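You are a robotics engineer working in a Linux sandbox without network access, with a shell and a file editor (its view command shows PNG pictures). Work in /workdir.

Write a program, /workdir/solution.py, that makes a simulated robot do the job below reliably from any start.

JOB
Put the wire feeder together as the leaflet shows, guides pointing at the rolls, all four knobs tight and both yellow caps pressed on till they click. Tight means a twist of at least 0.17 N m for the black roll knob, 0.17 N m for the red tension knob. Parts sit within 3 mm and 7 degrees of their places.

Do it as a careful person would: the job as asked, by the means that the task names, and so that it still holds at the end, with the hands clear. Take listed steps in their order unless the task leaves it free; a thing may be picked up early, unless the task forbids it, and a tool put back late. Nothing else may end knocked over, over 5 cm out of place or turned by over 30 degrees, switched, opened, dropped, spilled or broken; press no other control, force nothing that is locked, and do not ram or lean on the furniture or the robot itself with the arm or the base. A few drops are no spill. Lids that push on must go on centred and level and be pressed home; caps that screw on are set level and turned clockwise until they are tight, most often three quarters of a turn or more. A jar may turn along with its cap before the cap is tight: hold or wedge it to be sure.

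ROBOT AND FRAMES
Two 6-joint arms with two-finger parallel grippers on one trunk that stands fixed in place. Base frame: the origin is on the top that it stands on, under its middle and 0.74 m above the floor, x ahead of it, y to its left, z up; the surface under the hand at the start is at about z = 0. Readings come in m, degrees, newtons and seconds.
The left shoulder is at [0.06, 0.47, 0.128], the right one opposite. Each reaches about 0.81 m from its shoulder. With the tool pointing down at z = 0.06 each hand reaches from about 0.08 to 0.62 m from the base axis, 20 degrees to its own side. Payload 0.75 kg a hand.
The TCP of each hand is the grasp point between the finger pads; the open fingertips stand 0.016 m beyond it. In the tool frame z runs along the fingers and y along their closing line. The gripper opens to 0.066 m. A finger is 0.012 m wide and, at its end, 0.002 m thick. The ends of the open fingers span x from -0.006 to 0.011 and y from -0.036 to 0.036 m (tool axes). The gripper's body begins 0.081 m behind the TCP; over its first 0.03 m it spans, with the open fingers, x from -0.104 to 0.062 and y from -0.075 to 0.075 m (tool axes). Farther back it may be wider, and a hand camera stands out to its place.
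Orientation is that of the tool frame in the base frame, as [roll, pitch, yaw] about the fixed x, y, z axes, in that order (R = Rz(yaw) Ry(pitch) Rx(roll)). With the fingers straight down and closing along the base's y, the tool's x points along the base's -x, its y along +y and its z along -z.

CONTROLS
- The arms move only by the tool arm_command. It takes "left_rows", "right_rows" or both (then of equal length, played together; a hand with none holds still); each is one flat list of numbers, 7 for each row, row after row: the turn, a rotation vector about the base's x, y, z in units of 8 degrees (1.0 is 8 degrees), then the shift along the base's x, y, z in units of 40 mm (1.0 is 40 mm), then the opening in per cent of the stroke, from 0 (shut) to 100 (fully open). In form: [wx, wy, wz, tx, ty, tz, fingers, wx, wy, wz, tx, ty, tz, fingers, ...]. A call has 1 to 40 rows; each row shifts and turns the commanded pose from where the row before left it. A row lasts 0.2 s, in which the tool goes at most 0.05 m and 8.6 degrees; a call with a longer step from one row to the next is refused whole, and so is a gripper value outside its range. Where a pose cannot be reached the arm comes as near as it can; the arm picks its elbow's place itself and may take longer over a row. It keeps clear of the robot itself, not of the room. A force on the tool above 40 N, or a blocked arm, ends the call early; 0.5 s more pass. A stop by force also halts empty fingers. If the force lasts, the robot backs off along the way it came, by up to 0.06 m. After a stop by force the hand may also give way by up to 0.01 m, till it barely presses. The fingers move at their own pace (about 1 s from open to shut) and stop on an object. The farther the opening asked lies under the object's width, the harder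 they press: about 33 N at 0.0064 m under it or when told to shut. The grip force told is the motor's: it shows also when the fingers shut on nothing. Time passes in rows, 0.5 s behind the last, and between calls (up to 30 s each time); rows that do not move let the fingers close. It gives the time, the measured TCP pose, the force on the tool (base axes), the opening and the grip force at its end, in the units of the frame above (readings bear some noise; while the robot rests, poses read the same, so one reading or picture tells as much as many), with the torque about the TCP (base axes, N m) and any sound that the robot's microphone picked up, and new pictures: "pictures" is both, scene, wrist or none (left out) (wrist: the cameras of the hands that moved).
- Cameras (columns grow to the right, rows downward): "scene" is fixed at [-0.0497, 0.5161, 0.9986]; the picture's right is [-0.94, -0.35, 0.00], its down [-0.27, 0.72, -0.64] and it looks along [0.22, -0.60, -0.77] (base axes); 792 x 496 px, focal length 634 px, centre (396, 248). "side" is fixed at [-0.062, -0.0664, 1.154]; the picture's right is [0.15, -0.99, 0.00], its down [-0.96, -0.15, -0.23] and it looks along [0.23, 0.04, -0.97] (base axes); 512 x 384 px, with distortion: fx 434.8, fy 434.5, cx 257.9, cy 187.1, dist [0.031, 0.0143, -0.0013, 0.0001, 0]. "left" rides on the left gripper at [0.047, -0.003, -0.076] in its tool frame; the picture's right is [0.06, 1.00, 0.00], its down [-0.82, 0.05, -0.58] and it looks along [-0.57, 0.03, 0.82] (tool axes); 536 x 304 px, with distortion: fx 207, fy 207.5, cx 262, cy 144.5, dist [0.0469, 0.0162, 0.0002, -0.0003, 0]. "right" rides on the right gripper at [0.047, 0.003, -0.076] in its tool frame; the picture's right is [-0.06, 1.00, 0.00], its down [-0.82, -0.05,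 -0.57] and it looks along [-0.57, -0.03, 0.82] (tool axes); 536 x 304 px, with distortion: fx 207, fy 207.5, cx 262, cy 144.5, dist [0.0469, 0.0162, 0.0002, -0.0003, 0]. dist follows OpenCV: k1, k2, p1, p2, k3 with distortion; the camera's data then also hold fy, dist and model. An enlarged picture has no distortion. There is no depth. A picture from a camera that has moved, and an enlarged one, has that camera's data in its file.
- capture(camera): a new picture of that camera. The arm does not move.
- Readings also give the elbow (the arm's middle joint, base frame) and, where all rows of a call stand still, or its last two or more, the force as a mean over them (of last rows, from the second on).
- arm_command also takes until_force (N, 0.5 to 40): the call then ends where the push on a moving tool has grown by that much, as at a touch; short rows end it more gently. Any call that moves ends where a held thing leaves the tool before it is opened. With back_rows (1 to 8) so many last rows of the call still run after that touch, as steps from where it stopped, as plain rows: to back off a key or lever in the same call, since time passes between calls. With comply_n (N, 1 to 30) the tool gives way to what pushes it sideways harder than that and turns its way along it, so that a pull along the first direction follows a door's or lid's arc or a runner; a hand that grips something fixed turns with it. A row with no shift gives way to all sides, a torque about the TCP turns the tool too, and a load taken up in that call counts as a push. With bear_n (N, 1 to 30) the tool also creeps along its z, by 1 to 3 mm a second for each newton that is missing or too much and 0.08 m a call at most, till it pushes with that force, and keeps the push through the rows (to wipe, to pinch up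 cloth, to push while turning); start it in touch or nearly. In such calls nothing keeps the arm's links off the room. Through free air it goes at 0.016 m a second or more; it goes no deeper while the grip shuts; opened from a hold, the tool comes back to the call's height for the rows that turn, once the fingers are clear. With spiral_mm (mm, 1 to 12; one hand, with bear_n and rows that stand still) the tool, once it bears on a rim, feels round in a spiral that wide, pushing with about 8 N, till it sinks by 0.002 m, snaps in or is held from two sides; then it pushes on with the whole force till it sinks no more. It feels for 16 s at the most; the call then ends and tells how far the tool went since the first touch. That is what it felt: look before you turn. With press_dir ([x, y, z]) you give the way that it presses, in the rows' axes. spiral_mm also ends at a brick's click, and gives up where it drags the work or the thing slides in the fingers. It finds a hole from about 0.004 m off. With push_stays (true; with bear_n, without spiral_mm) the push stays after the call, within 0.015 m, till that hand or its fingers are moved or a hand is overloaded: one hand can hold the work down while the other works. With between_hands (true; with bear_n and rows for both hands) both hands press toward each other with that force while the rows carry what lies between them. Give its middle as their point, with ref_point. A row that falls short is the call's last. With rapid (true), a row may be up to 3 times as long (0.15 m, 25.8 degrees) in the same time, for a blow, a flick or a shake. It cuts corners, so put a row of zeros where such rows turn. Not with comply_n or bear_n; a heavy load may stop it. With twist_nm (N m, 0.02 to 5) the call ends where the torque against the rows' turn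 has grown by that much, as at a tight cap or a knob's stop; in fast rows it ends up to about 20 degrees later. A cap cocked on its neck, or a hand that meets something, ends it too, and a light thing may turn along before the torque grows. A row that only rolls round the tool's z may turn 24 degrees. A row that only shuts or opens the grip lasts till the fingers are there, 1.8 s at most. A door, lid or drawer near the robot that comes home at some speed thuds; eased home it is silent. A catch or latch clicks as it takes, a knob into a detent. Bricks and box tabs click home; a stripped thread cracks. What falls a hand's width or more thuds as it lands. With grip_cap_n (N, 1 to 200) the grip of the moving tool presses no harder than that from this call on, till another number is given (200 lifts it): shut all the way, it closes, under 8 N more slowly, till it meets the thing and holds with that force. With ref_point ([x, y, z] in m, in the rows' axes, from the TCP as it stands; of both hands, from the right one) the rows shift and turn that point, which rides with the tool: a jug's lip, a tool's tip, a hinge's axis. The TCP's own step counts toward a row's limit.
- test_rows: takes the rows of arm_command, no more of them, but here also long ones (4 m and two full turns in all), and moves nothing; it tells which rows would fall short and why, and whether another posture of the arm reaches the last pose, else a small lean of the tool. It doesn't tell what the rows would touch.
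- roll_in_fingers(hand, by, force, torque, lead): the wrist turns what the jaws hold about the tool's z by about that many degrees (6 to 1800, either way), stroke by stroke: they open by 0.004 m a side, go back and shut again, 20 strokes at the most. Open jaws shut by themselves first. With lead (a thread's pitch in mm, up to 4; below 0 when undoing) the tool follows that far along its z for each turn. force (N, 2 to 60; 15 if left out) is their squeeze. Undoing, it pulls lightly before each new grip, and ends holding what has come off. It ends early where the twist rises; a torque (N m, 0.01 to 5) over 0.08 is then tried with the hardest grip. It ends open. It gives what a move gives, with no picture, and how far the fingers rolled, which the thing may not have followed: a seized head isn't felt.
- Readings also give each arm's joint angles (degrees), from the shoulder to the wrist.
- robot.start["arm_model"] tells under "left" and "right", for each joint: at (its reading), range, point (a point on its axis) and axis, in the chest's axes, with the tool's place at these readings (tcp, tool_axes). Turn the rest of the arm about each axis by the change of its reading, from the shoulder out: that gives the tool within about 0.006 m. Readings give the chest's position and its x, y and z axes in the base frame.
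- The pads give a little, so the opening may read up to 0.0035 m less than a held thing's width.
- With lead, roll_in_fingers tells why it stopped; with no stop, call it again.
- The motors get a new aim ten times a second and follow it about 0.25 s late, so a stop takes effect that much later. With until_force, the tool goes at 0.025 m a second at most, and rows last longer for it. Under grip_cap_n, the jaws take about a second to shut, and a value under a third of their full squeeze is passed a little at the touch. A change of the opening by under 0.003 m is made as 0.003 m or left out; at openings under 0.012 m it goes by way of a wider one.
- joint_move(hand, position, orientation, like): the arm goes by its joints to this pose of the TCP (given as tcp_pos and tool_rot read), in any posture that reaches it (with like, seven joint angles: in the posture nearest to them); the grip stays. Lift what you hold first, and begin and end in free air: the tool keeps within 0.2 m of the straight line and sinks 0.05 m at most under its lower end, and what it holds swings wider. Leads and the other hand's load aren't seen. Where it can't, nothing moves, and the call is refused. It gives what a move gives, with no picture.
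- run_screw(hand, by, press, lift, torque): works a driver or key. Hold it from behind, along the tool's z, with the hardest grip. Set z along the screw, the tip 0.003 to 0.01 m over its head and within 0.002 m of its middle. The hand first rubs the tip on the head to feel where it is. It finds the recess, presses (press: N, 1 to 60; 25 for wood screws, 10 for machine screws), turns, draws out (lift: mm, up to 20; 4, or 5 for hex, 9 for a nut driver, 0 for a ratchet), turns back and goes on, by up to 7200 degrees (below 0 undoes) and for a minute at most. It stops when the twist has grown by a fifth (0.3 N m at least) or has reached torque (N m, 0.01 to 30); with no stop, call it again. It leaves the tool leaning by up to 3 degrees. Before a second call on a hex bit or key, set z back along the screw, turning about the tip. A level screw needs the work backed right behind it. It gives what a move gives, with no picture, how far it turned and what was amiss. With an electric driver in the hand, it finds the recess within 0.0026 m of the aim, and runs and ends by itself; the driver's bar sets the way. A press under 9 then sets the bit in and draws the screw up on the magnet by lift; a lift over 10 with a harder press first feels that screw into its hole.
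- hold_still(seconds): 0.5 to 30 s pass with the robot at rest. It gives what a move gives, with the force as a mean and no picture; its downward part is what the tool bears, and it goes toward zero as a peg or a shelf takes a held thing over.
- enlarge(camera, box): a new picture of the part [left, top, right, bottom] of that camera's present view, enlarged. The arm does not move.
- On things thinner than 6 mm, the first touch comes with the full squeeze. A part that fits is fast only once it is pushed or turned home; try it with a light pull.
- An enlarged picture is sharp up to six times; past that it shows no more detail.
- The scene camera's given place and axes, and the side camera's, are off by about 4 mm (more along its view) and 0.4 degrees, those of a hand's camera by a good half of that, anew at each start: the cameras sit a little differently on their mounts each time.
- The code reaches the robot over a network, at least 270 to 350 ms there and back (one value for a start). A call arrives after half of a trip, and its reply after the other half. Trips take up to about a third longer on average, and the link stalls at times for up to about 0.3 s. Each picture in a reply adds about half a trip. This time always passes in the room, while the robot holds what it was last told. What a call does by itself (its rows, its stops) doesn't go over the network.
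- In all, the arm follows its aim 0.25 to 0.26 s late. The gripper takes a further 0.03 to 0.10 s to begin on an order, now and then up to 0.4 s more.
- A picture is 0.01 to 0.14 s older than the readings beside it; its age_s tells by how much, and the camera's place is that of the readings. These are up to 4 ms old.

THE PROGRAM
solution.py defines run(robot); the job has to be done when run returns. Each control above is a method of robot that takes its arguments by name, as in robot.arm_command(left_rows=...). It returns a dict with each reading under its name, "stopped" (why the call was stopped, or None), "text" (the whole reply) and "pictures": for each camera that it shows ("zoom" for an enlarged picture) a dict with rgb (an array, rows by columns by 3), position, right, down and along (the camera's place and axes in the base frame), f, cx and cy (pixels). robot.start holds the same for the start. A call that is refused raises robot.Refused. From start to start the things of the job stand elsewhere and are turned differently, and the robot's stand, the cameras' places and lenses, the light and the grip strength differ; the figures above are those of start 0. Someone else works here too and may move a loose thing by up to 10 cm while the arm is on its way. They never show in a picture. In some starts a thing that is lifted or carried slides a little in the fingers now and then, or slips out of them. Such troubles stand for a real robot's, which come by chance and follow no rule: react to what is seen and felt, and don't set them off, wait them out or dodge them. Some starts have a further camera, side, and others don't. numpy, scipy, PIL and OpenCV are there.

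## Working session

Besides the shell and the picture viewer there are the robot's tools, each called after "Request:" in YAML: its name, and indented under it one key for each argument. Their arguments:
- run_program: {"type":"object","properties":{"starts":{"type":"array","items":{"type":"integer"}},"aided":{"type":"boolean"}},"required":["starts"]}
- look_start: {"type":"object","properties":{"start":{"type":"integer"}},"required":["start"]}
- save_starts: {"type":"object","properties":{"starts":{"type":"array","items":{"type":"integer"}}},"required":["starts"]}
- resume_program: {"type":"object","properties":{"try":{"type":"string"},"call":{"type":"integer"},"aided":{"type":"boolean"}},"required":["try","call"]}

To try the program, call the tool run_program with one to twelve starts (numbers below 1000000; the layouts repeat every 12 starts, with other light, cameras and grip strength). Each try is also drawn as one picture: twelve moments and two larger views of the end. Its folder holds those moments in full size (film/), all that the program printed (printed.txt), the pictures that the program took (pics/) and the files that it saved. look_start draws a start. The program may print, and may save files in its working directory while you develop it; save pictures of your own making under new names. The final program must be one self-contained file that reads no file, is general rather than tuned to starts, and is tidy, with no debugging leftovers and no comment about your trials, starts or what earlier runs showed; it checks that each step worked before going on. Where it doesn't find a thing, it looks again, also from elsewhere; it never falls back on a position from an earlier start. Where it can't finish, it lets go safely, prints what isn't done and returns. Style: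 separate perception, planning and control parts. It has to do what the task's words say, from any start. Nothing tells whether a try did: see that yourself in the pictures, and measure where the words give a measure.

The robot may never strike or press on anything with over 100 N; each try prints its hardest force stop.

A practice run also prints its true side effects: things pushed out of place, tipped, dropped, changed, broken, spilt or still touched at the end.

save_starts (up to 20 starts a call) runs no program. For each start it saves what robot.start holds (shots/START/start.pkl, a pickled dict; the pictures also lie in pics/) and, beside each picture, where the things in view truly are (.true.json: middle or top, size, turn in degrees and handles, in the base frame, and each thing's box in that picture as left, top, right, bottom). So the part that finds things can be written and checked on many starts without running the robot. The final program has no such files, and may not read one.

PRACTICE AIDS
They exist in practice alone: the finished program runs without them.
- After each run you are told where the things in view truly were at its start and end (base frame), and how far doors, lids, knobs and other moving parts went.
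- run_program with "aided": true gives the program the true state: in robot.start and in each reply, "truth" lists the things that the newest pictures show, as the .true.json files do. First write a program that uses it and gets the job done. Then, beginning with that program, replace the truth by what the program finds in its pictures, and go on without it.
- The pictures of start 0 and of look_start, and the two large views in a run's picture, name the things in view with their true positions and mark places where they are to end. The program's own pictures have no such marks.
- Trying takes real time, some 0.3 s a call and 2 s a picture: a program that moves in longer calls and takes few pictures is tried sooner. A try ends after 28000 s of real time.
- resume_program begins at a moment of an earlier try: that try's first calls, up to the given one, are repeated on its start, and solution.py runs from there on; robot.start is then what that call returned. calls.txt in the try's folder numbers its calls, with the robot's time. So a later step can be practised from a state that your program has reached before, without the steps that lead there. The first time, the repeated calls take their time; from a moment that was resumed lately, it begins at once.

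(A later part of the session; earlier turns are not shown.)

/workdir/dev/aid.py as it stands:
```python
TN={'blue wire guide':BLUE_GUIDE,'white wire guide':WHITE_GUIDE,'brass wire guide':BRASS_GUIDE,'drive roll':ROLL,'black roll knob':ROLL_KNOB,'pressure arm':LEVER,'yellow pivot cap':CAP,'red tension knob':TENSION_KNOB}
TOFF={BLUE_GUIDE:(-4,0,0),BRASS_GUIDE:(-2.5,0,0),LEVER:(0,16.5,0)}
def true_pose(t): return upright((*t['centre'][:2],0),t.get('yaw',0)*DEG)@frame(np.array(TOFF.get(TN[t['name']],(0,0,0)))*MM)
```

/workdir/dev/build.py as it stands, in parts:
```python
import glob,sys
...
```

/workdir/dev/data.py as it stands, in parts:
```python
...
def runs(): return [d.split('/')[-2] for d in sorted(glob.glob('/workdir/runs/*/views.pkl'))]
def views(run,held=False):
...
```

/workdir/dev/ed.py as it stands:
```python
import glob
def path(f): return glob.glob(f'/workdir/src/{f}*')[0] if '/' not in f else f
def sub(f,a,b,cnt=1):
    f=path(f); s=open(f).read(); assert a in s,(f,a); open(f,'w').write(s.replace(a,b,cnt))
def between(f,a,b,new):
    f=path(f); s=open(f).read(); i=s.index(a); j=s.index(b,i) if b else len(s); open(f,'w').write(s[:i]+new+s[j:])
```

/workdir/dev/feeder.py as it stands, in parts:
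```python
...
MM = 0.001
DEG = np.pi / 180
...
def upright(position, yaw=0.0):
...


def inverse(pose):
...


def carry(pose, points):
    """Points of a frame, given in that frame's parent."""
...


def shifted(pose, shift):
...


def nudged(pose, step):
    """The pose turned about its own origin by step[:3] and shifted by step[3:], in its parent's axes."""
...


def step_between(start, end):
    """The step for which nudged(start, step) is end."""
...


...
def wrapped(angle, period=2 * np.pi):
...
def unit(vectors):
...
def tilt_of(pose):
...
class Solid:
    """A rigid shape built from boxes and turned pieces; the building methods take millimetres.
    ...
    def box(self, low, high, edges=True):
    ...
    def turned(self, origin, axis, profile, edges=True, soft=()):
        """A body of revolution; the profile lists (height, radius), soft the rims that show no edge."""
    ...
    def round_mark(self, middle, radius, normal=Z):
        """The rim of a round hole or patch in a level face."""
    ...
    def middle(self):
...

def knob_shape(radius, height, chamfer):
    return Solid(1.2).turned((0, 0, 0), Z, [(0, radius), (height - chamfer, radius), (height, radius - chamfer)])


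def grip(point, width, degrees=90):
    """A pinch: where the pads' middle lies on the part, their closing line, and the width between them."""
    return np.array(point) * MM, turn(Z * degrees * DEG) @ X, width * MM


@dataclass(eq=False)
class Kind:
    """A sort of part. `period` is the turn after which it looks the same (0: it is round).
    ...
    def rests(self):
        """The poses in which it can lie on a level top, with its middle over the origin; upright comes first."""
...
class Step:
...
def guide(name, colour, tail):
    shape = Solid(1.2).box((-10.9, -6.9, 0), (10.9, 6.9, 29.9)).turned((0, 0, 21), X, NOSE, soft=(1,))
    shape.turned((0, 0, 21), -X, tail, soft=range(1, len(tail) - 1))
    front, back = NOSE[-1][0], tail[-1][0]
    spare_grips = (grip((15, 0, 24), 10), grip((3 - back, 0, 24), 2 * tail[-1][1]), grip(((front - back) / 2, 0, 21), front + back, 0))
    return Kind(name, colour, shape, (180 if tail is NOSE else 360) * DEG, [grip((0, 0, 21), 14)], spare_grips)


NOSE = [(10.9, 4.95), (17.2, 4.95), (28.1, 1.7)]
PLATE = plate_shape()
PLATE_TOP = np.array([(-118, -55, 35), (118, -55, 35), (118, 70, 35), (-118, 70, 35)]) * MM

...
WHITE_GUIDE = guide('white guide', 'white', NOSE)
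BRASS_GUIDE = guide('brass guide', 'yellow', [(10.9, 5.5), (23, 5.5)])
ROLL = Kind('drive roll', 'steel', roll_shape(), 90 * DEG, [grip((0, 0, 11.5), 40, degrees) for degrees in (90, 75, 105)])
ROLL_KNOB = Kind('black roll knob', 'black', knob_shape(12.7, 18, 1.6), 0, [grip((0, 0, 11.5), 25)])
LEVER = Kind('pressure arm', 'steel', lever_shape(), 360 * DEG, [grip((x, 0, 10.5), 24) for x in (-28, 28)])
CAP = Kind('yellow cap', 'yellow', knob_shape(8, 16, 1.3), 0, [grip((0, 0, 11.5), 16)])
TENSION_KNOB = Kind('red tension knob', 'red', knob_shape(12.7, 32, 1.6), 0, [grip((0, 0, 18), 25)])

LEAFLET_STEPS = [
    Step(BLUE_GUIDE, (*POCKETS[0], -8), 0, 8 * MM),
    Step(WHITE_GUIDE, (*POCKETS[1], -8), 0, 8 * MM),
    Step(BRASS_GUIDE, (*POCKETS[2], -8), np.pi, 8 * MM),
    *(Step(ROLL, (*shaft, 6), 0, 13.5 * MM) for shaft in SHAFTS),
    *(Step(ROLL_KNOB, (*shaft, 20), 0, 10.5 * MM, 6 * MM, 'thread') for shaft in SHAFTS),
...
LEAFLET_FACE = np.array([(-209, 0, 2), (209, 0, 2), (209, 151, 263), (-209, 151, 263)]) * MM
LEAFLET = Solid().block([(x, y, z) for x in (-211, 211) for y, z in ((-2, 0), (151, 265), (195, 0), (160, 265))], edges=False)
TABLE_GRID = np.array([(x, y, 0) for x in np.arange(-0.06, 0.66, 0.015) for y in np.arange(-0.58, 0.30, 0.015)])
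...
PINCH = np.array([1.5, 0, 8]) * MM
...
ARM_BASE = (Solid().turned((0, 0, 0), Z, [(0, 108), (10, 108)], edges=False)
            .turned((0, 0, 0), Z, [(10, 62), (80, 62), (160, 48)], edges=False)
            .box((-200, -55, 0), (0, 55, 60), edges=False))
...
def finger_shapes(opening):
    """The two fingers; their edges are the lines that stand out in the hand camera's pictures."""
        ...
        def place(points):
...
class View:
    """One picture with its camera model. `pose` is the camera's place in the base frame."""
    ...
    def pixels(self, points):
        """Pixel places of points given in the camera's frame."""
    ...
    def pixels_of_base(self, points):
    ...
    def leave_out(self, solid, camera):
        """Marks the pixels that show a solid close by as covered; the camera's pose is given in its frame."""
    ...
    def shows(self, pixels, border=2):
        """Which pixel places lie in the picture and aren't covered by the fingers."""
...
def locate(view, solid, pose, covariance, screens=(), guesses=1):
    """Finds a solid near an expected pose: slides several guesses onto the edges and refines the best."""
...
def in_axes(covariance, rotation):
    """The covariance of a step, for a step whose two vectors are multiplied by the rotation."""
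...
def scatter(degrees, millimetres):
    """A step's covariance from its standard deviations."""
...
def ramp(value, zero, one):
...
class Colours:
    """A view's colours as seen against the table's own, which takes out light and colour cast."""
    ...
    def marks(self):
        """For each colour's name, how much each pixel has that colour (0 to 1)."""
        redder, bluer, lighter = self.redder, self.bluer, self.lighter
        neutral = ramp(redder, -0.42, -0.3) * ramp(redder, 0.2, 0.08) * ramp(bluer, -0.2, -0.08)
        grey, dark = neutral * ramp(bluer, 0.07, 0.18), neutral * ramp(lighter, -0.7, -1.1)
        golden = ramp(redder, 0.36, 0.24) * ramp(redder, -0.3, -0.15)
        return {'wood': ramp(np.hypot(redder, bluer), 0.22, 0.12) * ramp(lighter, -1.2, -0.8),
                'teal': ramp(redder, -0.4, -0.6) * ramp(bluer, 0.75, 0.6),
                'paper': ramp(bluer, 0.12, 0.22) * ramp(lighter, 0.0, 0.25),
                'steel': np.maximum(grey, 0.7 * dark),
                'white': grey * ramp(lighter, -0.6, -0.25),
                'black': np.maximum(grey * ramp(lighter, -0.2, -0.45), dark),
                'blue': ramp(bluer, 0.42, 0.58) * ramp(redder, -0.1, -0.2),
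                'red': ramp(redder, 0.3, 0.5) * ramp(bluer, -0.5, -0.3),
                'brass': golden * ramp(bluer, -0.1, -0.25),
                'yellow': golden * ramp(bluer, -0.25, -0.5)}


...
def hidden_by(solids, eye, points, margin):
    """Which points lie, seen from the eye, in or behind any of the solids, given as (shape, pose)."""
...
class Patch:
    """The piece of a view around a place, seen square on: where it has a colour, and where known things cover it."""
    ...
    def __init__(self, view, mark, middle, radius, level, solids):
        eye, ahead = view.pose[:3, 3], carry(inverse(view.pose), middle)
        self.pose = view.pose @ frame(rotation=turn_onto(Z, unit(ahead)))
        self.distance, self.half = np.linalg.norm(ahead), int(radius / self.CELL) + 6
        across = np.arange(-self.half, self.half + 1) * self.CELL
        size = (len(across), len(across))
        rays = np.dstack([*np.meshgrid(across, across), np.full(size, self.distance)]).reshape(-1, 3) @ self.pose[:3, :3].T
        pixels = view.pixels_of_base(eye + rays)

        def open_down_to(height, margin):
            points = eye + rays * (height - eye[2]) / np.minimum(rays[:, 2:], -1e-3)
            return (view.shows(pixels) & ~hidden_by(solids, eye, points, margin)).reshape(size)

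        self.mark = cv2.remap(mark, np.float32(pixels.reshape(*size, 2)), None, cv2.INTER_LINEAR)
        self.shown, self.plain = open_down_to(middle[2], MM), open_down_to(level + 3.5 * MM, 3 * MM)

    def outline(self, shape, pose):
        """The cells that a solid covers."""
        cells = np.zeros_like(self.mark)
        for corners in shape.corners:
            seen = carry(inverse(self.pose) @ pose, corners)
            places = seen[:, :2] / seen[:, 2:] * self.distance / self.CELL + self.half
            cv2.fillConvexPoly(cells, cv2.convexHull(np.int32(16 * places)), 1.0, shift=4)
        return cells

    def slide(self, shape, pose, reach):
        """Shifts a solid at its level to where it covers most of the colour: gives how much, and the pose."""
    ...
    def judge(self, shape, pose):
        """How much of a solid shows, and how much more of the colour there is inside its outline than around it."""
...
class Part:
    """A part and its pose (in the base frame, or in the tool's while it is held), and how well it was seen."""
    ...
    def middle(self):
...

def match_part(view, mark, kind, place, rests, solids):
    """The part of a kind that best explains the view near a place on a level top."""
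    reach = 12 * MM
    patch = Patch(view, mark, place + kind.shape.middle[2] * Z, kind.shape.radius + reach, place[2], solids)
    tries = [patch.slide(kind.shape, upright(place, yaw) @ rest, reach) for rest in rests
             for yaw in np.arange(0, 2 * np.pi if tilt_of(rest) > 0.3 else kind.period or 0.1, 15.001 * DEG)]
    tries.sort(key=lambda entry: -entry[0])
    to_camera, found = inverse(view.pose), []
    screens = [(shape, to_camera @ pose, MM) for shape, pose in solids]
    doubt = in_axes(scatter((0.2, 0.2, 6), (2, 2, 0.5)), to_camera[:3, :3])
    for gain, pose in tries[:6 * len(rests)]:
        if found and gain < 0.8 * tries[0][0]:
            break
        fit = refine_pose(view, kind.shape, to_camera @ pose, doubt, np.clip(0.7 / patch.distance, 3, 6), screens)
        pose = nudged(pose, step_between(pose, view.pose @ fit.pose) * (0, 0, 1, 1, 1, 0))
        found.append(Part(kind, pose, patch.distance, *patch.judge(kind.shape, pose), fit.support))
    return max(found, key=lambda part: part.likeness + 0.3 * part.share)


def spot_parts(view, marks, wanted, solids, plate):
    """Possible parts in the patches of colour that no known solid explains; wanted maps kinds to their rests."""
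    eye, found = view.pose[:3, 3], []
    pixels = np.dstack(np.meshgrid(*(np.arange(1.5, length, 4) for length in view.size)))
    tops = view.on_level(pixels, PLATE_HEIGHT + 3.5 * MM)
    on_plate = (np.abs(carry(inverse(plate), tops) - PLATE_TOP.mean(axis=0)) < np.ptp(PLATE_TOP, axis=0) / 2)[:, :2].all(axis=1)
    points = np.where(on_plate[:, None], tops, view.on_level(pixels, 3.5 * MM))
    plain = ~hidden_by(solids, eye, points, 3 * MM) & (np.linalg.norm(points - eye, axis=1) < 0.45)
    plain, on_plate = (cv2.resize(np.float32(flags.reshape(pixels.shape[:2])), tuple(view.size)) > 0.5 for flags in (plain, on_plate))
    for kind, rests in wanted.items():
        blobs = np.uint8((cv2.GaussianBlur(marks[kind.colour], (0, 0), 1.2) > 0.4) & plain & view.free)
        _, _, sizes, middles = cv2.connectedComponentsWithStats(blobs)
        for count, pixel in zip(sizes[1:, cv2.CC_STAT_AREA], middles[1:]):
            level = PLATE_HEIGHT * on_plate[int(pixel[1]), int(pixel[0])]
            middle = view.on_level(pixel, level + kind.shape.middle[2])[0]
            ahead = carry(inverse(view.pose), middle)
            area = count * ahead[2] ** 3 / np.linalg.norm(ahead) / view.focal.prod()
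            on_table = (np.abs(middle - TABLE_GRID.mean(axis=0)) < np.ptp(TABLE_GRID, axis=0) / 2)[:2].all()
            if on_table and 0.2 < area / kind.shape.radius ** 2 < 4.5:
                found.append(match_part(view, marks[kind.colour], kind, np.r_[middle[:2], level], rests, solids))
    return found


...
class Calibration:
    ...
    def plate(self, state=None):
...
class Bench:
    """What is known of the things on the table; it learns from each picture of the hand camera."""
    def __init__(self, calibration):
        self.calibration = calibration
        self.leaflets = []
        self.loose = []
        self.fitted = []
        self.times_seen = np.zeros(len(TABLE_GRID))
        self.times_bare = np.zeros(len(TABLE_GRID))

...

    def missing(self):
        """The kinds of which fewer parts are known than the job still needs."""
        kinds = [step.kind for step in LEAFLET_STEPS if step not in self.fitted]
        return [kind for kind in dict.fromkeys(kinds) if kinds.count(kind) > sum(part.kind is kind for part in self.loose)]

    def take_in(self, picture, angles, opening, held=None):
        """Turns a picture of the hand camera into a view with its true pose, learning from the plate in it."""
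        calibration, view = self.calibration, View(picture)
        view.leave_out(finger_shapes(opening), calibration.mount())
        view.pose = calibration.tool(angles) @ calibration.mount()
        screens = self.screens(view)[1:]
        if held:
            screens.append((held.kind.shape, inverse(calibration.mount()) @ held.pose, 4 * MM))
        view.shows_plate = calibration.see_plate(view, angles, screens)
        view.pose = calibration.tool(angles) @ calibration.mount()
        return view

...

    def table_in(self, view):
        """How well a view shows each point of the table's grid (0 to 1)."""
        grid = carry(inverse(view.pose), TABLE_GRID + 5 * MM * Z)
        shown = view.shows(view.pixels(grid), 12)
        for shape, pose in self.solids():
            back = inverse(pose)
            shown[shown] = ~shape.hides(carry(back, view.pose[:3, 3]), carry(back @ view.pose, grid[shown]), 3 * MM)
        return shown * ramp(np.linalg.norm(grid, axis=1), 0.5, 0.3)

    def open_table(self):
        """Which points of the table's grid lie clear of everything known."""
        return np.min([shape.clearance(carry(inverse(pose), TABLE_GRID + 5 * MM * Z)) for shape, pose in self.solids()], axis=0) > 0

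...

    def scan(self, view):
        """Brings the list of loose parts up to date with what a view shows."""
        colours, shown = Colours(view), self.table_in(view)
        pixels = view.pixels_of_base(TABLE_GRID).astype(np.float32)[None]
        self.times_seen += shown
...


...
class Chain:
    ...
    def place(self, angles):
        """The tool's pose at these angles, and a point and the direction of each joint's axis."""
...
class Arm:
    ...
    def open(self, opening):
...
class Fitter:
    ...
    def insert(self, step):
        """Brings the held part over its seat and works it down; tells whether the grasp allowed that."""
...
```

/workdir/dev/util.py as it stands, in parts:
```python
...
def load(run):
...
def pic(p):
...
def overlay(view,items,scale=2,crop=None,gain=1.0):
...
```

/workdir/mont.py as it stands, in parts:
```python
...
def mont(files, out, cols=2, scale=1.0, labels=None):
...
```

```bash
cd /workdir; python3 - <<'E'
import sys; sys.path.insert(0,'dev')
from ed import *
# shapes
sub('20',"guide('brass guide', 'yellow'","guide('brass guide', 'brass'")
between('20','def knob_shape','def grip','''def knob_shape(radius, height, chamfer, bore):
    shape = Solid(1.2).turned((0, 0, 0), Z, [(0, radius), (height - chamfer, radius), (height, radius - chamfer)])
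    shape.spacing = 0.6 * MM
    return shape.round_mark((0, 0, 0), bore, -Z)


''')
sub('20','knob_shape(12.7, 18, 1.6)','knob_shape(12.7, 18, 1.6, 3.4)')
sub('20','knob_shape(8, 16, 1.3), 0, [grip((0, 0, 11.5), 16)]','knob_shape(8, 16, 1.3, 4.3), 0, [grip((0, 0, 12.5), 16)]')
sub('20','knob_shape(12.7, 32, 1.6)','knob_shape(12.7, 32, 1.6, 4.3)')
between('20','    front, back = NOSE','NOSE = [','''    front, back = NOSE[-1][0], tail[-1][0]
    spare_grips = (grip((15, 0, 24), 10), grip(((front - back) / 2, 0, 21), front + back, 0))
    if tail is NOSE:
        return Kind(name, colour, shape, 180 * DEG, [grip((0, 0, 21), 14)], spare_grips)
    return Kind(name, colour, shape, 360 * DEG, [grip((0, 0, 21), 14)], (*spare_grips, grip((3 - back, 0, 24), 2 * tail[-1][1])))


''')
sub('20',"for x in (-211, 211) for y, z in ((-2, 0), (151, 265), (195, 0), (160, 265))","for x in (-222, 222) for y, z in ((-3, 0), (150, 267), (198, 0), (162, 267))")
sub('25',"[(10, 62), (80, 62), (160, 48)]","[(10, 62), (70, 78), (160, 78)]")
# spotting
between('38','def match_part','def spot_parts','''def match_part(view, mark, kind, place, rests, solids):
    """The part of a kind that best explains the view near a place on a level top."""
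    reach = 12 * MM
    patch = Patch(view, mark, place + kind.shape.middle[2] * Z, kind.shape.radius + reach, place[2], solids)
    tries = [patch.slide(kind.shape, upright(place, yaw) @ rest, reach) for rest in rests
             for yaw in np.arange(0, 2 * np.pi if tilt_of(rest) > 0.3 else kind.period or 0.1, 15.001 * DEG)]
    tries.sort(key=lambda entry: -entry[0])
    found = [Part(kind, tries[0][1], patch.distance, *patch.judge(kind.shape, tries[0][1]))]
    if found[0].share < 0.35 or found[0].contrast < 0.38:
        return found[0]
    to_camera = inverse(view.pose)
    screens = [(shape, to_camera @ pose, MM) for shape, pose in patch.near]
    doubt = in_axes(scatter((0.2, 0.2, 6), (2, 2, 0.5)), to_camera[:3, :3])
    for gain, pose in tries[:6 * len(rests)]:
        if gain >= 0.75 * tries[0][0]:
            fit = locate(view, kind.shape, to_camera @ pose, doubt, screens)
            pose = nudged(pose, step_between(pose, view.pose @ fit.pose) * (0, 0, 1, 1, 1, 0))
            found.append(Part(kind, pose, patch.distance, *patch.judge(kind.shape, pose), fit.support))
    return max(found, key=lambda part: part.likeness + 0.3 * part.share)


''')
sub('38','''        pixels = view.pixels_of_base(eye + rays)

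''','''        pixels = view.pixels_of_base(eye + rays)
        self.near = [(shape, pose) for shape, pose in solids
                     if np.hypot(*carry(inverse(self.pose) @ pose, shape.middle)[:2]) < shape.radius + 2 * radius]

''')
sub('38','~hidden_by(solids, eye, points, margin)).reshape','~hidden_by(self.near, eye, points, margin)).reshape')
# bench
between('45','    def table_in','    def open_table','''    def table_in(self, view):
        """How well a view shows each point of the table's grid (0 to 1)."""
        eye, points = view.pose[:3, 3], TABLE_GRID + 5 * MM * Z
        shown = view.shows(view.pixels_of_base(points), 12)
        shown[shown] = ~hidden_by(self.solids(), eye, points[shown], 3 * MM)
        return shown * ramp(np.linalg.norm(points - eye, axis=1), 0.45, 0.3)

''')
between('45','    def scan(self',None,'''    def rests(self, kind):
        return kind.rests if kind in self.upset else kind.rests[:1]

    def _see_again(self, view, mark, part):
        """Measures a loose part anew where a view shows it better than any before, and forgets it if it isn't there."""
        ahead, shape, solids = carry(inverse(view.pose), part.middle), part.kind.shape, self.solids(but=part)
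        if np.linalg.norm(ahead) > 0.42 or unit(ahead)[2] < 0.55:
            return
        patch = Patch(view, mark, part.middle, shape.radius, part.level, solids)
        seen = Part(part.kind, part.pose, patch.distance, *patch.judge(shape, part.pose))
        better = seen.sharpness > 1.1 * part.sharpness
        if seen.share > 0.45 and (better or seen.contrast < 0.25):
            found = match_part(view, mark, part.kind, np.r_[part.middle[:2], part.level], self.rests(part.kind), solids)
            print('   again', part.kind.name, *np.round([found.distance, found.share, found.contrast, found.support], 2), (found.middle - part.middle) / MM)  #D
            if found.likeness > 0.95 and found.support > 0.34:
                vars(part).update(vars(found))
            elif seen.share > 0.65:
                print('   FORGET', part.kind.name, part.middle / MM)  #D
                self.loose.remove(part)

    def scan(self, view):
        """Brings the list of loose parts up to date with what a view shows."""
        eye, marks, shown = view.pose[:3, 3], Colours(view).marks, self.table_in(view)
        self.times_seen += shown
        self.times_bare += shown * cv2.remap(marks['wood'], np.float32([view.pixels_of_base(TABLE_GRID)]), None, cv2.INTER_LINEAR)[0]
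        for part in list(self.loose):
            self._see_again(view, marks[part.kind.colour], part)

        def covers(part, other):
            return hidden_by([(part.kind.shape, part.pose)], eye, 2 * other.middle[None] - eye, 0)[0]

        wanted = {kind: self.rests(kind) for kind in self.needed()}
        spotted = spot_parts(view, marks, wanted, self.solids(), self.calibration.plate())
        for part in sorted(spotted, key=lambda part: -part.likeness - 4 * part.kind.shape.radius):
            if (part.share > 0.7 and part.likeness > 1.08 and part.support > 0.37
                    and not any(covers(part, other) or covers(other, part) for other in self.loose)):
                print('   NEW', part.kind.name, *np.round([part.distance, part.share, part.contrast, part.support], 2), part.middle / MM, round(tilt_of(part.pose) / DEG))  #D
                self.loose.append(part)
''')
between('45','    def missing','    def take_in','''    def needed(self):
        return [step.kind for step in LEAFLET_STEPS if step not in self.fitted]

    def parts_of(self, kind):
        """The likeliest loose parts of a kind, no more of them than the job still needs."""
        return sorted((part for part in self.loose if part.kind is kind), key=lambda part: -part.likeness)[:self.needed().count(kind)]

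    def missing(self):
        """The kinds of which fewer parts are known than the job still needs."""
        return [kind for kind in dict.fromkeys(self.needed()) if len(self.parts_of(kind)) < self.needed().count(kind)]

''')
sub('45','        self.fitted = []\n','        self.fitted = []\n        self.upset = set()\n')
E
cd dev; python3 build.py; cat > scan1.py <<'E'
"""runs Bench.scan over a run's views in order and compares the list of loose parts with the truth"""
from data import *
import time,io,contextlib
cv2.setNumThreads(1); H=[]
for run in runs()[int(sys.argv[1])::2]:
    t0=time.process_time(); n=0; loose=[]; told=set(); true=[]; L=load(run)
    for k,(d,v,b,parts,r) in enumerate(views(run)):
        if k>55: break
        n+=1; b.loose=loose
        # parts that were picked up since the last view
        b.scan_out=io.StringIO()
        pin=carry(d['tool'],PINCH); nxt=[e for e in L[d['call']+1:d['call']+8]]
        tg=[p for p in parts if np.linalg.norm(p.middle-pin+.042*Z)<.045] if any(e[1].get('grip_cap_n') for e in nxt) and nxt[1][0]=='arm_command' else []
        tg=sorted(tg,key=lambda p:np.linalg.norm(p.middle-pin))[:1]
        for p in loose:
            if tg and p.kind is tg[0].kind and np.linalg.norm(p.middle-tg[0].middle)<.03: p.distance=np.inf
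        with contextlib.redirect_stdout(b.scan_out): b.scan(v)
        true+=parts
        for p in loose:
            if id(p) not in told and not any(q.kind is p.kind and np.linalg.norm(q.middle-p.middle)<.012 for q in true): told.add(id(p)); print(run,d['call'],'FALSE',p.kind.name,p.middle/MM,np.round([p.distance,p.share,p.contrast,p.support],2).tolist())
        for l in b.scan_out.getvalue().splitlines():
            if 'FORGET' in l: print(run,d['call'],l,'|',last)
            last=l
        if k==4: print(run,'missing after 5:',[x.name for x in b.missing()])
        for t in tg:
            m=[p for p in loose if p.kind is t.kind and np.linalg.norm(p.middle-t.middle)<.03]
            if not m or m[0].distance>1: print(run,d['call'],'HOVER MISS',t.kind.name,len(m))
            else:
                p=m[0]; e=step_between(t.pose,p.pose); H.append((t.kind.name,p.share,p.contrast,p.support,np.linalg.norm(e[3:])/MM,abs(wrapped(e[2],t.kind.period or 1e-3))/DEG,run,d['call']))
            for p in m: loose.remove(p)
    print(run,n,round((time.process_time()-t0)/n,2),flush=True)
pickle.dump(H,open(f'../tmp/hover{sys.argv[1]}.pkl','wb'))
E
cat > scan2.py <<'E'
from util import *
H=sum((pickle.load(open(f'../tmp/hover{i}.pkl','rb')) for i in (0,1)),[])
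for k in sorted({h[0] for h in H}):
    A=[h for h in H if h[0]==k]; v=np.array([h[1:6] for h in A]); print(k.ljust(17),len(A),'min',v[:,:3].min(0),'med',np.median(v,0),'max',v[:,3:].max(0),A[v[:,4].argmax()][6:])
E
export OPENBLAS_NUM_THREADS=1; time (python3 scan1.py 0 > ../tmp/s0.txt & python3 scan1.py 1 > ../tmp/s1.txt; wait); cat ../tmp/s0.txt ../tmp/s1.txt | cut -c1-170; python3 scan2.py
```

```text
011_start0 missing after 5: ['drive roll']
011_start0 379 FALSE red tension knob [298. -64.  51.] [0.35, 0.76, 0.94, 0.45]
011_start0 49 0.32
011_start2 missing after 5: ['black roll knob']
011_start2 31 0.4
012_start11 2 FALSE white guide [ 190.7 -138.6   14.9] [0.29, 0.78, 0.58, 0.52]
012_start11 6    FORGET white guide [ 190.7 -138.6   14.9] |    again white guide 0.25 0.81 0.44 0.25 [-9.8  7.1 -0. ]
012_start11 missing after 5: ['blue guide', 'pressure arm']
012_start11 80 FALSE pressure arm [  95.3 -370.2   11.5] [0.33, 0.94, 0.91, 0.41]
012_start11 137 FALSE black roll knob [250.6 -85.3  44. ] [0.25, 0.96, 0.82, 0.47]
012_start11 239    FORGET pressure arm [  95.3 -370.2   11.5] |    again pressure arm 0.16 0.89 0.08 0.0 [ 13.8 -11.7   0. ]
012_start11 239 HOVER MISS pressure arm 0
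012_start11 378    FORGET black roll knob [248.7 -83.2  44. ] |    again black roll knob 0.17 0.45 0.03 0.0 [-7.2 -9.7  0. ]
012_start11 450 FALSE black roll knob [249.8 -85.9  44. ] [0.25, 0.72, 0.73, 0.55]
012_start11 47 0.42
012_start4 missing after 5: ['brass guide', 'drive roll']
012_start4 30 FALSE drive roll [ 438.6 -284.3    6.8] [0.34, 1.0, 0.71, 0.4]
012_start4 30    FORGET pressure arm [ 440.7 -264.4   11.5] |    again pressure arm 0.32 0.99 0.56 0.34 [  3.5 -20.5  -0. ]
012_start4 77    FORGET drive roll [ 438.6 -284.3    6.8] |    again drive roll 0.23 0.8 0.37 0.0 [ 9.3 11.   0. ]
012_start4 206    FORGET black roll knob [353.6  95.3   9. ] |    again black roll knob 0.22 0.17 0.0 0.0 [23.3 19.3 -0. ]
012_start4 36 0.43
012_start6 missing after 5: ['blue guide', 'drive roll', 'black roll knob', 'pressure arm']
012_start6 22    FORGET yellow cap [ 281.  -482.3    8. ] |    again yellow cap 0.28 1.0 0.29 0.0 [-17.    0.5   0. ]
012_start6 150 FALSE black roll knob [281.4  28.8   9. ] [0.29, 1.0, 0.59, 0.73]
012_start6 150 FALSE white guide [338.2 -18.2  14.9] [0.27, 1.0, 0.66, 0.46]
012_start6 174    FORGET black roll knob [396. 119.   9.] |    again black roll knob 0.13 1.0 0.24 0.0 [-3.4 -0.1  0. ]
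012_start6 174 HOVER MISS black roll knob 0
012_start6 276    FORGET pressure arm [ 128.9 -238.3   11.5] |    again pressure arm 0.19 0.59 0.0 0.0 [-17.1   0.7   0. ]
012_start6 56 0.46
012_start8 2 FALSE pressure arm [ 197.  -147.5   11.5] [0.3, 0.74, 0.72, 0.71]
012_start8 2 FALSE black roll knob [414.7 -89.4   9. ] [0.39, 1.0, 0.76, 0.73]
012_start8 2 FALSE white guide [276.9 -15.   14.9] [0.35, 0.95, 0.85, 0.57]
012_start8 2 FALSE pressure arm [ 237.3 -374.3   11.5] [0.38, 1.0, 0.83, 0.5]
012_start8 2 FALSE drive roll [229.   66.6   6.8] [0.38, 1.0, 0.83, 0.54]
012_start8 2 FALSE blue guide [216.3 -59.5  14.9] [0.31, 0.8, 0.74, 0.48]
012_start8 4    FORGET pressure arm [ 197.  -147.5   11.5] |    again pressure arm 0.31 0.74 0.16 0.0 [-10.8   6.8   0. ]
012_start8 4    FORGET black roll knob [414.7 -89.4   9. ] |    again black roll knob 0.4 0.29 0.0 0.0 [ -3.3 -20.9   0. ]
012_start8 6    FORGET drive roll [229.   66.6   6.8] |    again drive roll 0.4 1.0 0.25 0.0 [ -0.8 -24.5   0. ]
012_start8 10    FORGET pressure arm [ 237.3 -374.3   11.5] |    again pressure arm 0.36 1.0 0.59 0.28 [-19.7   9.3   0. ]
012_start8 missing after 5: ['black roll knob']
012_start8 56 0.74
011_start1 missing after 5: ['black roll knob', 'red tension knob']
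011_start1 33 0.48
012_start10 2 FALSE black roll knob [ 196.1 -265.9    9. ] [0.32, 1.0, 0.46, 0.63]
012_start10 4    FORGET black roll knob [ 196.1 -265.9    9. ] |    again black roll knob 0.28 0.34 0.16 0.0 [  1.4 -16.1   0. ]
012_start10 missing after 5: ['drive roll']
012_start10 105 HOVER MISS drive roll 0
012_start10 43 0.32
012_start3 missing after 5: ['black roll knob']
012_start3 41    FORGET pressure arm [435.8 -89.7  11.5] |    again pressure arm 0.24 0.78 0.78 0.27 [13.9 -3.2  0. ]
012_start3 39 0.37
012_start5 missing after 5: ['drive roll', 'black roll knob', 'pressure arm']
012_start5 56 0.39
012_start7 missing after 5: ['drive roll', 'black roll knob', 'red tension knob']
012_start7 197    FORGET drive roll [106.5  85.8   6.8] |    again drive roll 0.38 1.0 0.0 0.0 [ -7.9 -17.6   0. ]
012_start7 41 0.39
012_start9 missing after 5: ['black roll knob', 'yellow cap']
012_start9 37 0.35
black roll knob   25 min [0.72 0.44 0.39] med [1.   0.83 0.53 0.77 0.02] max [2.92 0.03] ('012_start7', 199)
blue guide        12 min [1.   0.76 0.54] med [1.   0.87 0.65 0.8  0.22] max [2.83 0.53] ('012_start6', 24)
brass guide       13 min [0.97 0.86 0.43] med [1.   0.9  0.47 0.4  0.39] max [5.31 1.63] ('012_start9', 65)
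drive roll        20 min [1.   0.54 0.61] med [1.   0.87 0.66 0.76 0.53] max [1.73 1.42] ('011_start2', 82)
pressure arm      17 min [0.7  0.67 0.41] med [0.87 0.79 0.65 0.84 0.32] max [5.3  0.84] ('012_start10', 310)
red tension knob  13 min [1.   0.82 0.44] med [1.   0.9  0.55 1.09 0.02] max [2.3  0.02] ('012_start11', 306)
white guide       13 min [0.93 0.43 0.55] med [1.   0.89 0.74 0.64 0.27] max [1.31 0.58] ('011_start2', 48)
yellow cap        14 min [1.   0.87 0.44] med [1.   0.91 0.61 0.87 0.01] max [1.65 0.02] ('012_start10', 343)
real	2m16.436s
user	3m44.926s
sys	0m1.537s
```

```bash
cd /workdir/dev; cat > vv.py <<'E'
"""vv.py run:call:colour ... shows views next to a colour mark"""
from data import *
ims=[]
for a in sys.argv[1:]:
    run,c,col=a.split(':'); v=View(pic(load(run)[int(c)][2]['pictures']['right'])); C=Colours(v)
    f=f'/workdir/runs/{run}/views.pkl'
    if os.path.exists(f):
        d=[d for d in pickle.load(open(f,'rb')) if d['call']==int(c)][0]; v.pose=d['pose']; v.leave_out(finger_shapes(d['opening']),d['mount']); C=Colours(v)
    print(a,C.table_tone.round(2).tolist())
    ims.append(np.vstack([np.clip(v.rgb*1.3,0,255).astype(np.uint8)[:230],np.dstack([np.uint8(255*C.marks[col])]*3)[:230]]))
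mont(ims,'../tmp/a.png',3,labels=sys.argv[1:])
E
python3 - <<'E'
from util import *
H=sum((pickle.load(open(f'../tmp/hover{i}.pkl','rb')) for i in (0,1)),[])
print([(h[0][:5],round(float(h[2]),2),round(float(h[4]),1),h[6],h[7]) for h in H if h[2]<.62 or h[4]>3])
E
python3 vv.py 012_start11:80:steel 012_start4:30:steel 012_start3:41:steel 012_start6:174:black 012_start10:105:steel 012_start11:239:steel
```

```text
[('press', 0.76, 5.3, '012_start4', 292), ('drive', 0.54, 0.7, '012_start6', 104), ('black', 0.59, 0.3, '012_start6', 141), ('black', 0.44, 1.3, '012_start6', 188), ('white', 0.43, 1.3, '012_start8', 57), ('brass', 0.94, 5.3, '012_start10', 55)]
012_start11:80:steel [0.27000001072883606, -0.36000001430511475, 4.409999847412109]
012_start4:30:steel [0.28999999165534973, -0.3700000047683716, 4.570000171661377]
012_start3:41:steel [0.23999999463558197, -0.3700000047683716, 4.449999809265137]
012_start6:174:black [0.25, -0.3700000047683716, 4.78000020980835]
012_start10:105:steel [0.3199999928474426, -0.41999998688697815, 4.650000095367432]
012_start11:239:steel [0.2800000011920929, -0.36000001430511475, 4.260000228881836]
```

View /workdir/tmp/a.png

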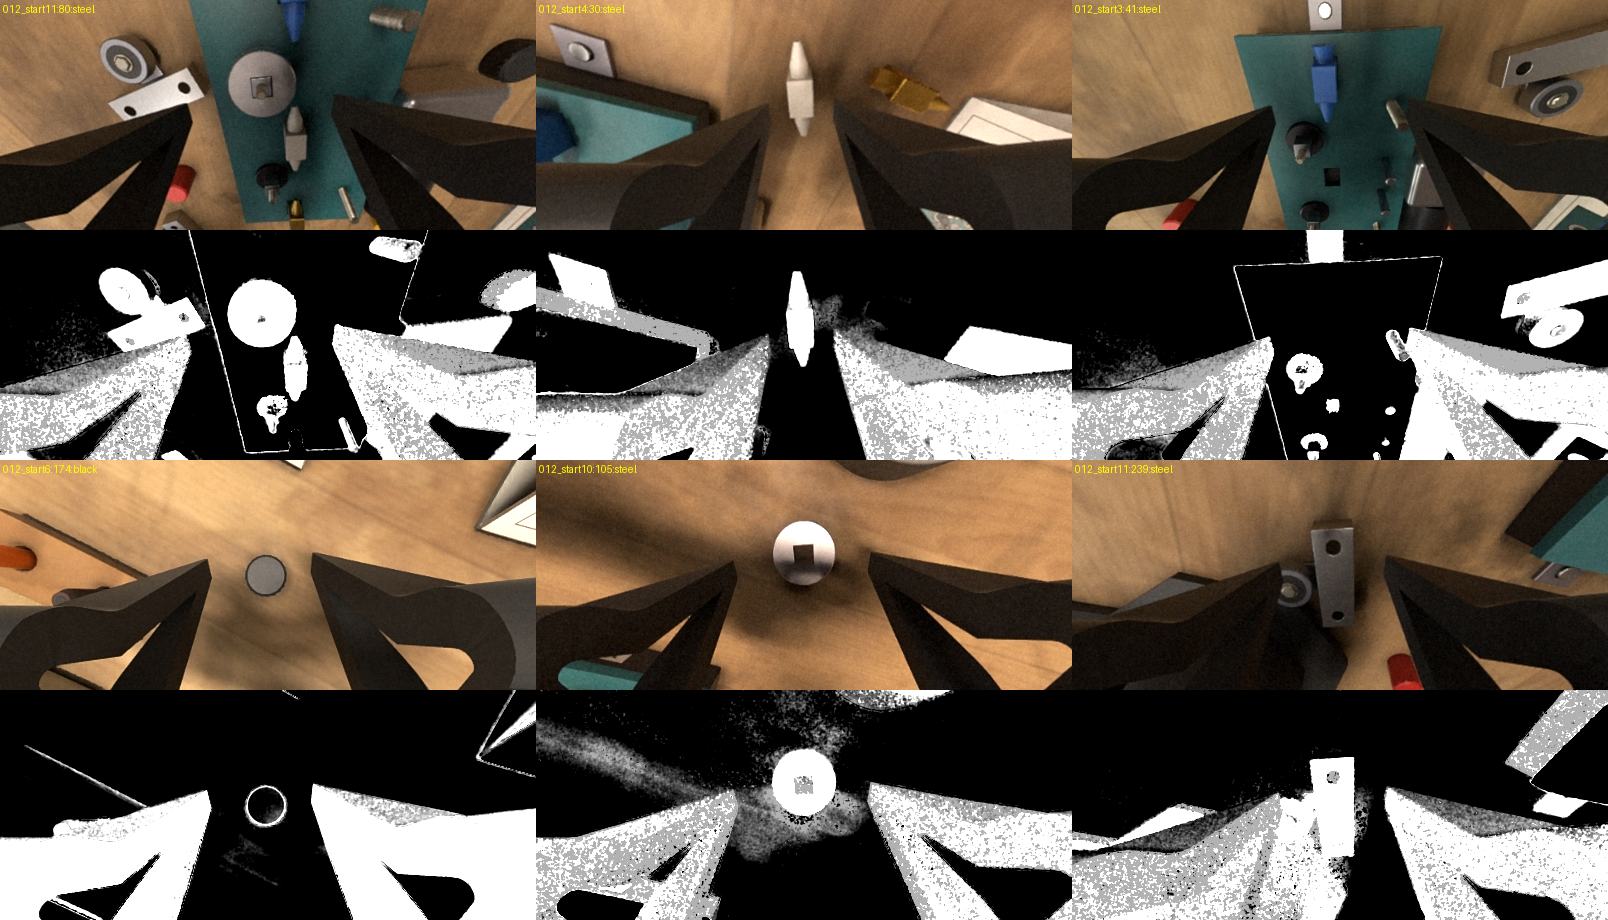

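```bash
cd /workdir; python3 - <<'E'
import sys; sys.path.insert(0,'dev')
from ed import *
sub('35',"neutral * ramp(lighter, -0.7, -1.1)","neutral * ramp(lighter, -1.0, -1.4)")
sub('35',"'steel': np.maximum(grey, 0.7 * dark)","'steel': grey")
sub('35',"ramp(lighter, -0.6, -0.25)","ramp(lighter, -0.9, -0.5)")
sub('35',"grey * ramp(lighter, -0.2, -0.45)","grey * ramp(lighter, 0.4, 0.0)")
between('38','    def outline','@dataclass','''    def outline(self, kind, pose, whole=False):
        """The cells that a part covers with its colour; the sides of steel parts mirror the table instead."""
        cells = np.zeros_like(self.mark)
        for corners in kind.shape.corners:
            corners = carry(pose, corners)
            if kind.colour == 'steel' and not whole:
                corners = corners[corners[:, 2] > max(corners[:, 2].mean(), self.level + 4 * MM)]
            seen = carry(inverse(self.pose), corners)
            places = seen[:, :2] / seen[:, 2:] * self.distance / self.CELL + self.half
            if len(places):
                cv2.fillConvexPoly(cells, cv2.convexHull(np.int32(16 * places)), 1.0, shift=4)
        return cells

    def slide(self, kind, pose, reach):
        """Shifts a part at its level to where it covers most of the colour: gives how much, and the pose."""
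        reach = int(reach / self.CELL)
        gains = cv2.matchTemplate((self.mark - 0.4) * self.shown, self.outline(kind, pose)[reach:-reach, reach:-reach], cv2.TM_CCORR)
        row, column = np.unravel_index(gains.argmax(), gains.shape)
        shift = self.pose[:3, :2] @ (column - reach, row - reach) * self.CELL
        return gains.max(), shifted(pose, shift - self.pose[:3, 2] * shift[2] / self.pose[2, 2])

    def judge(self, kind, pose):
        """How much of a part shows, and how much more of the colour there is inside its outline than around it."""
        away = cv2.distanceTransform(np.uint8(self.outline(kind, pose, whole=True) == 0), cv2.DIST_L2, 3)
        inside, around = (self.outline(kind, pose) > 0) & self.shown, (away > 1.2) & (away < 4.2) & self.plain
        return self.shown[away < 2.2].mean(), self.mark[inside].sum() / (inside.sum() + 1) - self.mark[around].sum() / (around.sum() + 1)


''')
sub('38',"self.distance, self.half = np.linalg.norm(ahead), int(radius / self.CELL) + 6","self.distance, self.level, self.half = np.linalg.norm(ahead), level, int(radius / self.CELL) + 6")
sub('38',"reach = 12 * MM","reach = max(12 * MM, 0.4 * kind.shape.radius)")
sub('38',"patch.slide(kind.shape,","patch.slide(kind,")
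sub('38',"patch.judge(kind.shape,","patch.judge(kind,",5)
sub('45',"patch.judge(shape,","patch.judge(part.kind,")
sub('45',"ahead, shape, solids = carry(inverse(view.pose), part.middle), part.kind.shape, self.solids(but=part)","ahead, solids = carry(inverse(view.pose), part.middle), self.solids(but=part)")
sub('45',"part.middle, shape.radius,","part.middle, part.kind.shape.radius,")
sub('/workdir/dev/scan1.py',"        if k>55: break\n","        if k>55: break\n        if k==0: continue\n")
E
cd dev; python3 build.py; export OPENBLAS_NUM_THREADS=1; time (python3 scan1.py 0 > ../tmp/s0.txt & python3 scan1.py 1 > ../tmp/s1.txt; wait); cat ../tmp/s0.txt ../tmp/s1.txt | grep -v "missing after" | cut -c1-170; python3 scan2.py
```

```text
011_start0 4 FALSE black roll knob [ 265.4 -290.7    9. ] [0.27, 0.74, 0.83, 0.39]
011_start0 20 FALSE black roll knob [259.5 -39.9   9. ] [0.28, 0.73, 0.75, 0.42]
011_start0 26    FORGET black roll knob [259.5 -39.9   9. ] |    again black roll knob 0.25 0.75 0.6 0.27 [8.2 0.9 0. ]
011_start0 335    FORGET black roll knob [ 265.4 -290.7    9. ] |    again black roll knob 0.23 0.69 0.71 0.23 [5.1 1.2 0. ]
011_start0 48 0.36
011_start2 4 FALSE black roll knob [ 265.2 -291.4    9. ] [0.27, 0.74, 0.83, 0.39]
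011_start2 30 0.46
012_start11 4 FALSE black roll knob [ 269.7 -295.8    9. ] [0.27, 0.75, 0.81, 0.4]
012_start11 137 FALSE black roll knob [250.6 -85.3  44. ] [0.25, 0.91, 0.82, 0.47]
012_start11 143 FALSE black roll knob [264.4 -42.4   9. ] [0.28, 0.91, 0.7, 0.39]
012_start11 171    FORGET black roll knob [264.4 -42.4   9. ] |    again black roll knob 0.14 0.63 0.63 0.27 [-8.8 -4.4  0. ]
012_start11 46 0.36
012_start4 4 FALSE black roll knob [ 275.  -288.7    9. ] [0.27, 0.76, 0.81, 0.39]
012_start4 273    FORGET black roll knob [353.6  95.3   9. ] |    again black roll knob 0.41 1.0 0.0 0.0 [  6.4 -25.9   0. ]
012_start4 35 0.42
012_start6 4 FALSE black roll knob [ 272.7 -295.1    9. ] [0.28, 0.74, 0.76, 0.45]
012_start6 6 FALSE black roll knob [207.2 125.6   9. ] [0.43, 1.0, 0.64, 0.52]
012_start6 18 FALSE black roll knob [273.5 -44.8   9. ] [0.28, 0.75, 0.82, 0.45]
012_start6 18    FORGET black roll knob [207.2 125.6   9. ] |    again black roll knob 0.29 1.0 0.15 0.0 [17.3  1.1  0. ]
012_start6 150 FALSE black roll knob [281.4  28.9   9. ] [0.29, 1.0, 0.82, 0.73]
012_start6 150 FALSE white guide [338.2 -18.2  14.9] [0.27, 1.0, 0.71, 0.46]
012_start6 150    FORGET black roll knob [273.5 -44.8   9. ] |    again black roll knob 0.27 0.19 0.21 0.0 [ 10.3 -12.5   0. ]
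012_start6 154 FALSE black roll knob [265.9 -43.3   9. ] [0.28, 0.88, 0.73, 0.46]
012_start6 160    FORGET black roll knob [265.9 -43.3   9. ] |    again black roll knob 0.25 0.28 0.22 0.0 [ -2.  -17.1   0. ]
012_start6 276    FORGET pressure arm [ 129.  -238.3   11.5] |    again pressure arm 0.19 0.57 0.0 0.0 [-25.3   3.3   0. ]
012_start6 55 0.44
012_start8 4 FALSE black roll knob [ 265.4 -285.3    9. ] [0.28, 0.76, 0.71, 0.38]
012_start8 55 0.62
011_start1 4 FALSE black roll knob [ 268.5 -294.7    9. ] [0.27, 0.75, 0.81, 0.4]
011_start1 74 FALSE black roll knob [ 269.3 -300.8    9. ] [0.17, 0.9, 0.77, 0.43]
011_start1 74    FORGET black roll knob [ 268.5 -294.7    9. ] |    again black roll knob 0.17 0.89 0.73 0.33 [ 1.8 -5.1  0. ]
011_start1 32 0.57
012_start10 4 FALSE black roll knob [ 270.1 -291.3    9. ] [0.28, 0.77, 0.74, 0.43]
012_start10 42 0.36
012_start3 4 FALSE black roll knob [ 269.3 -289.9    9. ] [0.28, 0.81, 0.82, 0.43]
012_start3 38 0.37
012_start5 4 FALSE black roll knob [ 255.4 -282.1    9. ] [0.28, 0.78, 0.83, 0.41]
012_start5 24 FALSE white guide [241.4 216.6  14.9] [0.38, 0.71, 0.71, 0.42]
012_start5 63    FORGET white guide [241.4 216.6  14.9] |    again white guide 0.37 0.76 0.82 0.18 [-2.1 -0.1  0. ]
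012_start5 55 0.43
012_start7 12 FALSE black roll knob [248.9 147.1   9. ] [0.31, 0.77, 0.67, 0.43]
012_start7 14    FORGET black roll knob [248.9 147.1   9. ] |    again black roll knob 0.31 1.0 0.2 0.0 [-0.2  9.3  0. ]
012_start7 197    FORGET drive roll [106.6  85.8   6.8] |    again drive roll 0.38 0.98 0.0 0.0 [ -7.9 -17.6   0. ]
012_start7 40 0.43
012_start9 4 FALSE black roll knob [ 271.8 -287.8    9. ] [0.28, 0.8, 0.82, 0.38]
012_start9 36 0.36
black roll knob   26 min [0.68 0.68 0.39] med [1.   0.85 0.53 0.78 0.02] max [2.92 0.03] ('012_start9', 201)
blue guide        12 min [1.   0.76 0.54] med [1.   0.87 0.65 0.8  0.21] max [2.83 0.53] ('012_start6', 24)
brass guide       13 min [0.95 0.86 0.43] med [1.   0.9  0.47 0.4  0.39] max [5.43 1.63] ('012_start9', 65)
drive roll        21 min [1.   0.85 0.61] med [1.   0.92 0.67 0.74 0.37] max [1.74 1.27] ('011_start1', 94)
pressure arm      18 min [0.67 0.86 0.52] med [0.86 0.92 0.67 0.79 0.32] max [1.76 0.85] ('012_start10', 310)
red tension knob  13 min [1.   0.82 0.44] med [1.   0.9  0.55 1.09 0.02] max [2.3  0.03] ('012_start11', 380)
white guide       13 min [0.74 0.63 0.55] med [1.   0.9  0.73 0.63 0.27] max [1.3  0.57] ('011_start2', 48)
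yellow cap        14 min [1.   0.88 0.44] med [1.   0.92 0.62 0.87 0.01] max [1.65 0.02] ('012_start4', 330)
real	2m6.958s
user	3m42.449s
sys	0m1.128s
```

```bash
cd /workdir/dev; cat > t3.py <<'E'
from data import *
ims=[]
for run,c in (('011_start1',74),('012_start4',30),('012_start3',41),('012_start6',4),('012_start6',18),('012_start11',171)):
    for d,v,b,parts,r in views(run):
        if d['call']==c:
            tab=Solid(1.5).box((-141,-5,-35),(141,20,-28)); P=inverse(v.pose)@d['plate']
            x,y=min((v.pixels(carry(P,[(s*.13,0,-.03)]))[0] for s in(-1,1) if carry(P,(s*.13,0,-.03))[2]>.03),key=lambda p:np.abs(p-(268,60)).sum())
            ims.append(overlay(v,[(tab,P,(255,0,255),[(Solid().box((-118,-55,-35),(118,70,0)),P,0)])],4,(x-55,y-45,x+55,y+45),1.4))
mont(ims,'../tmp/a.png',3)
E
python3 t3.py
```

```text
(no output)
```

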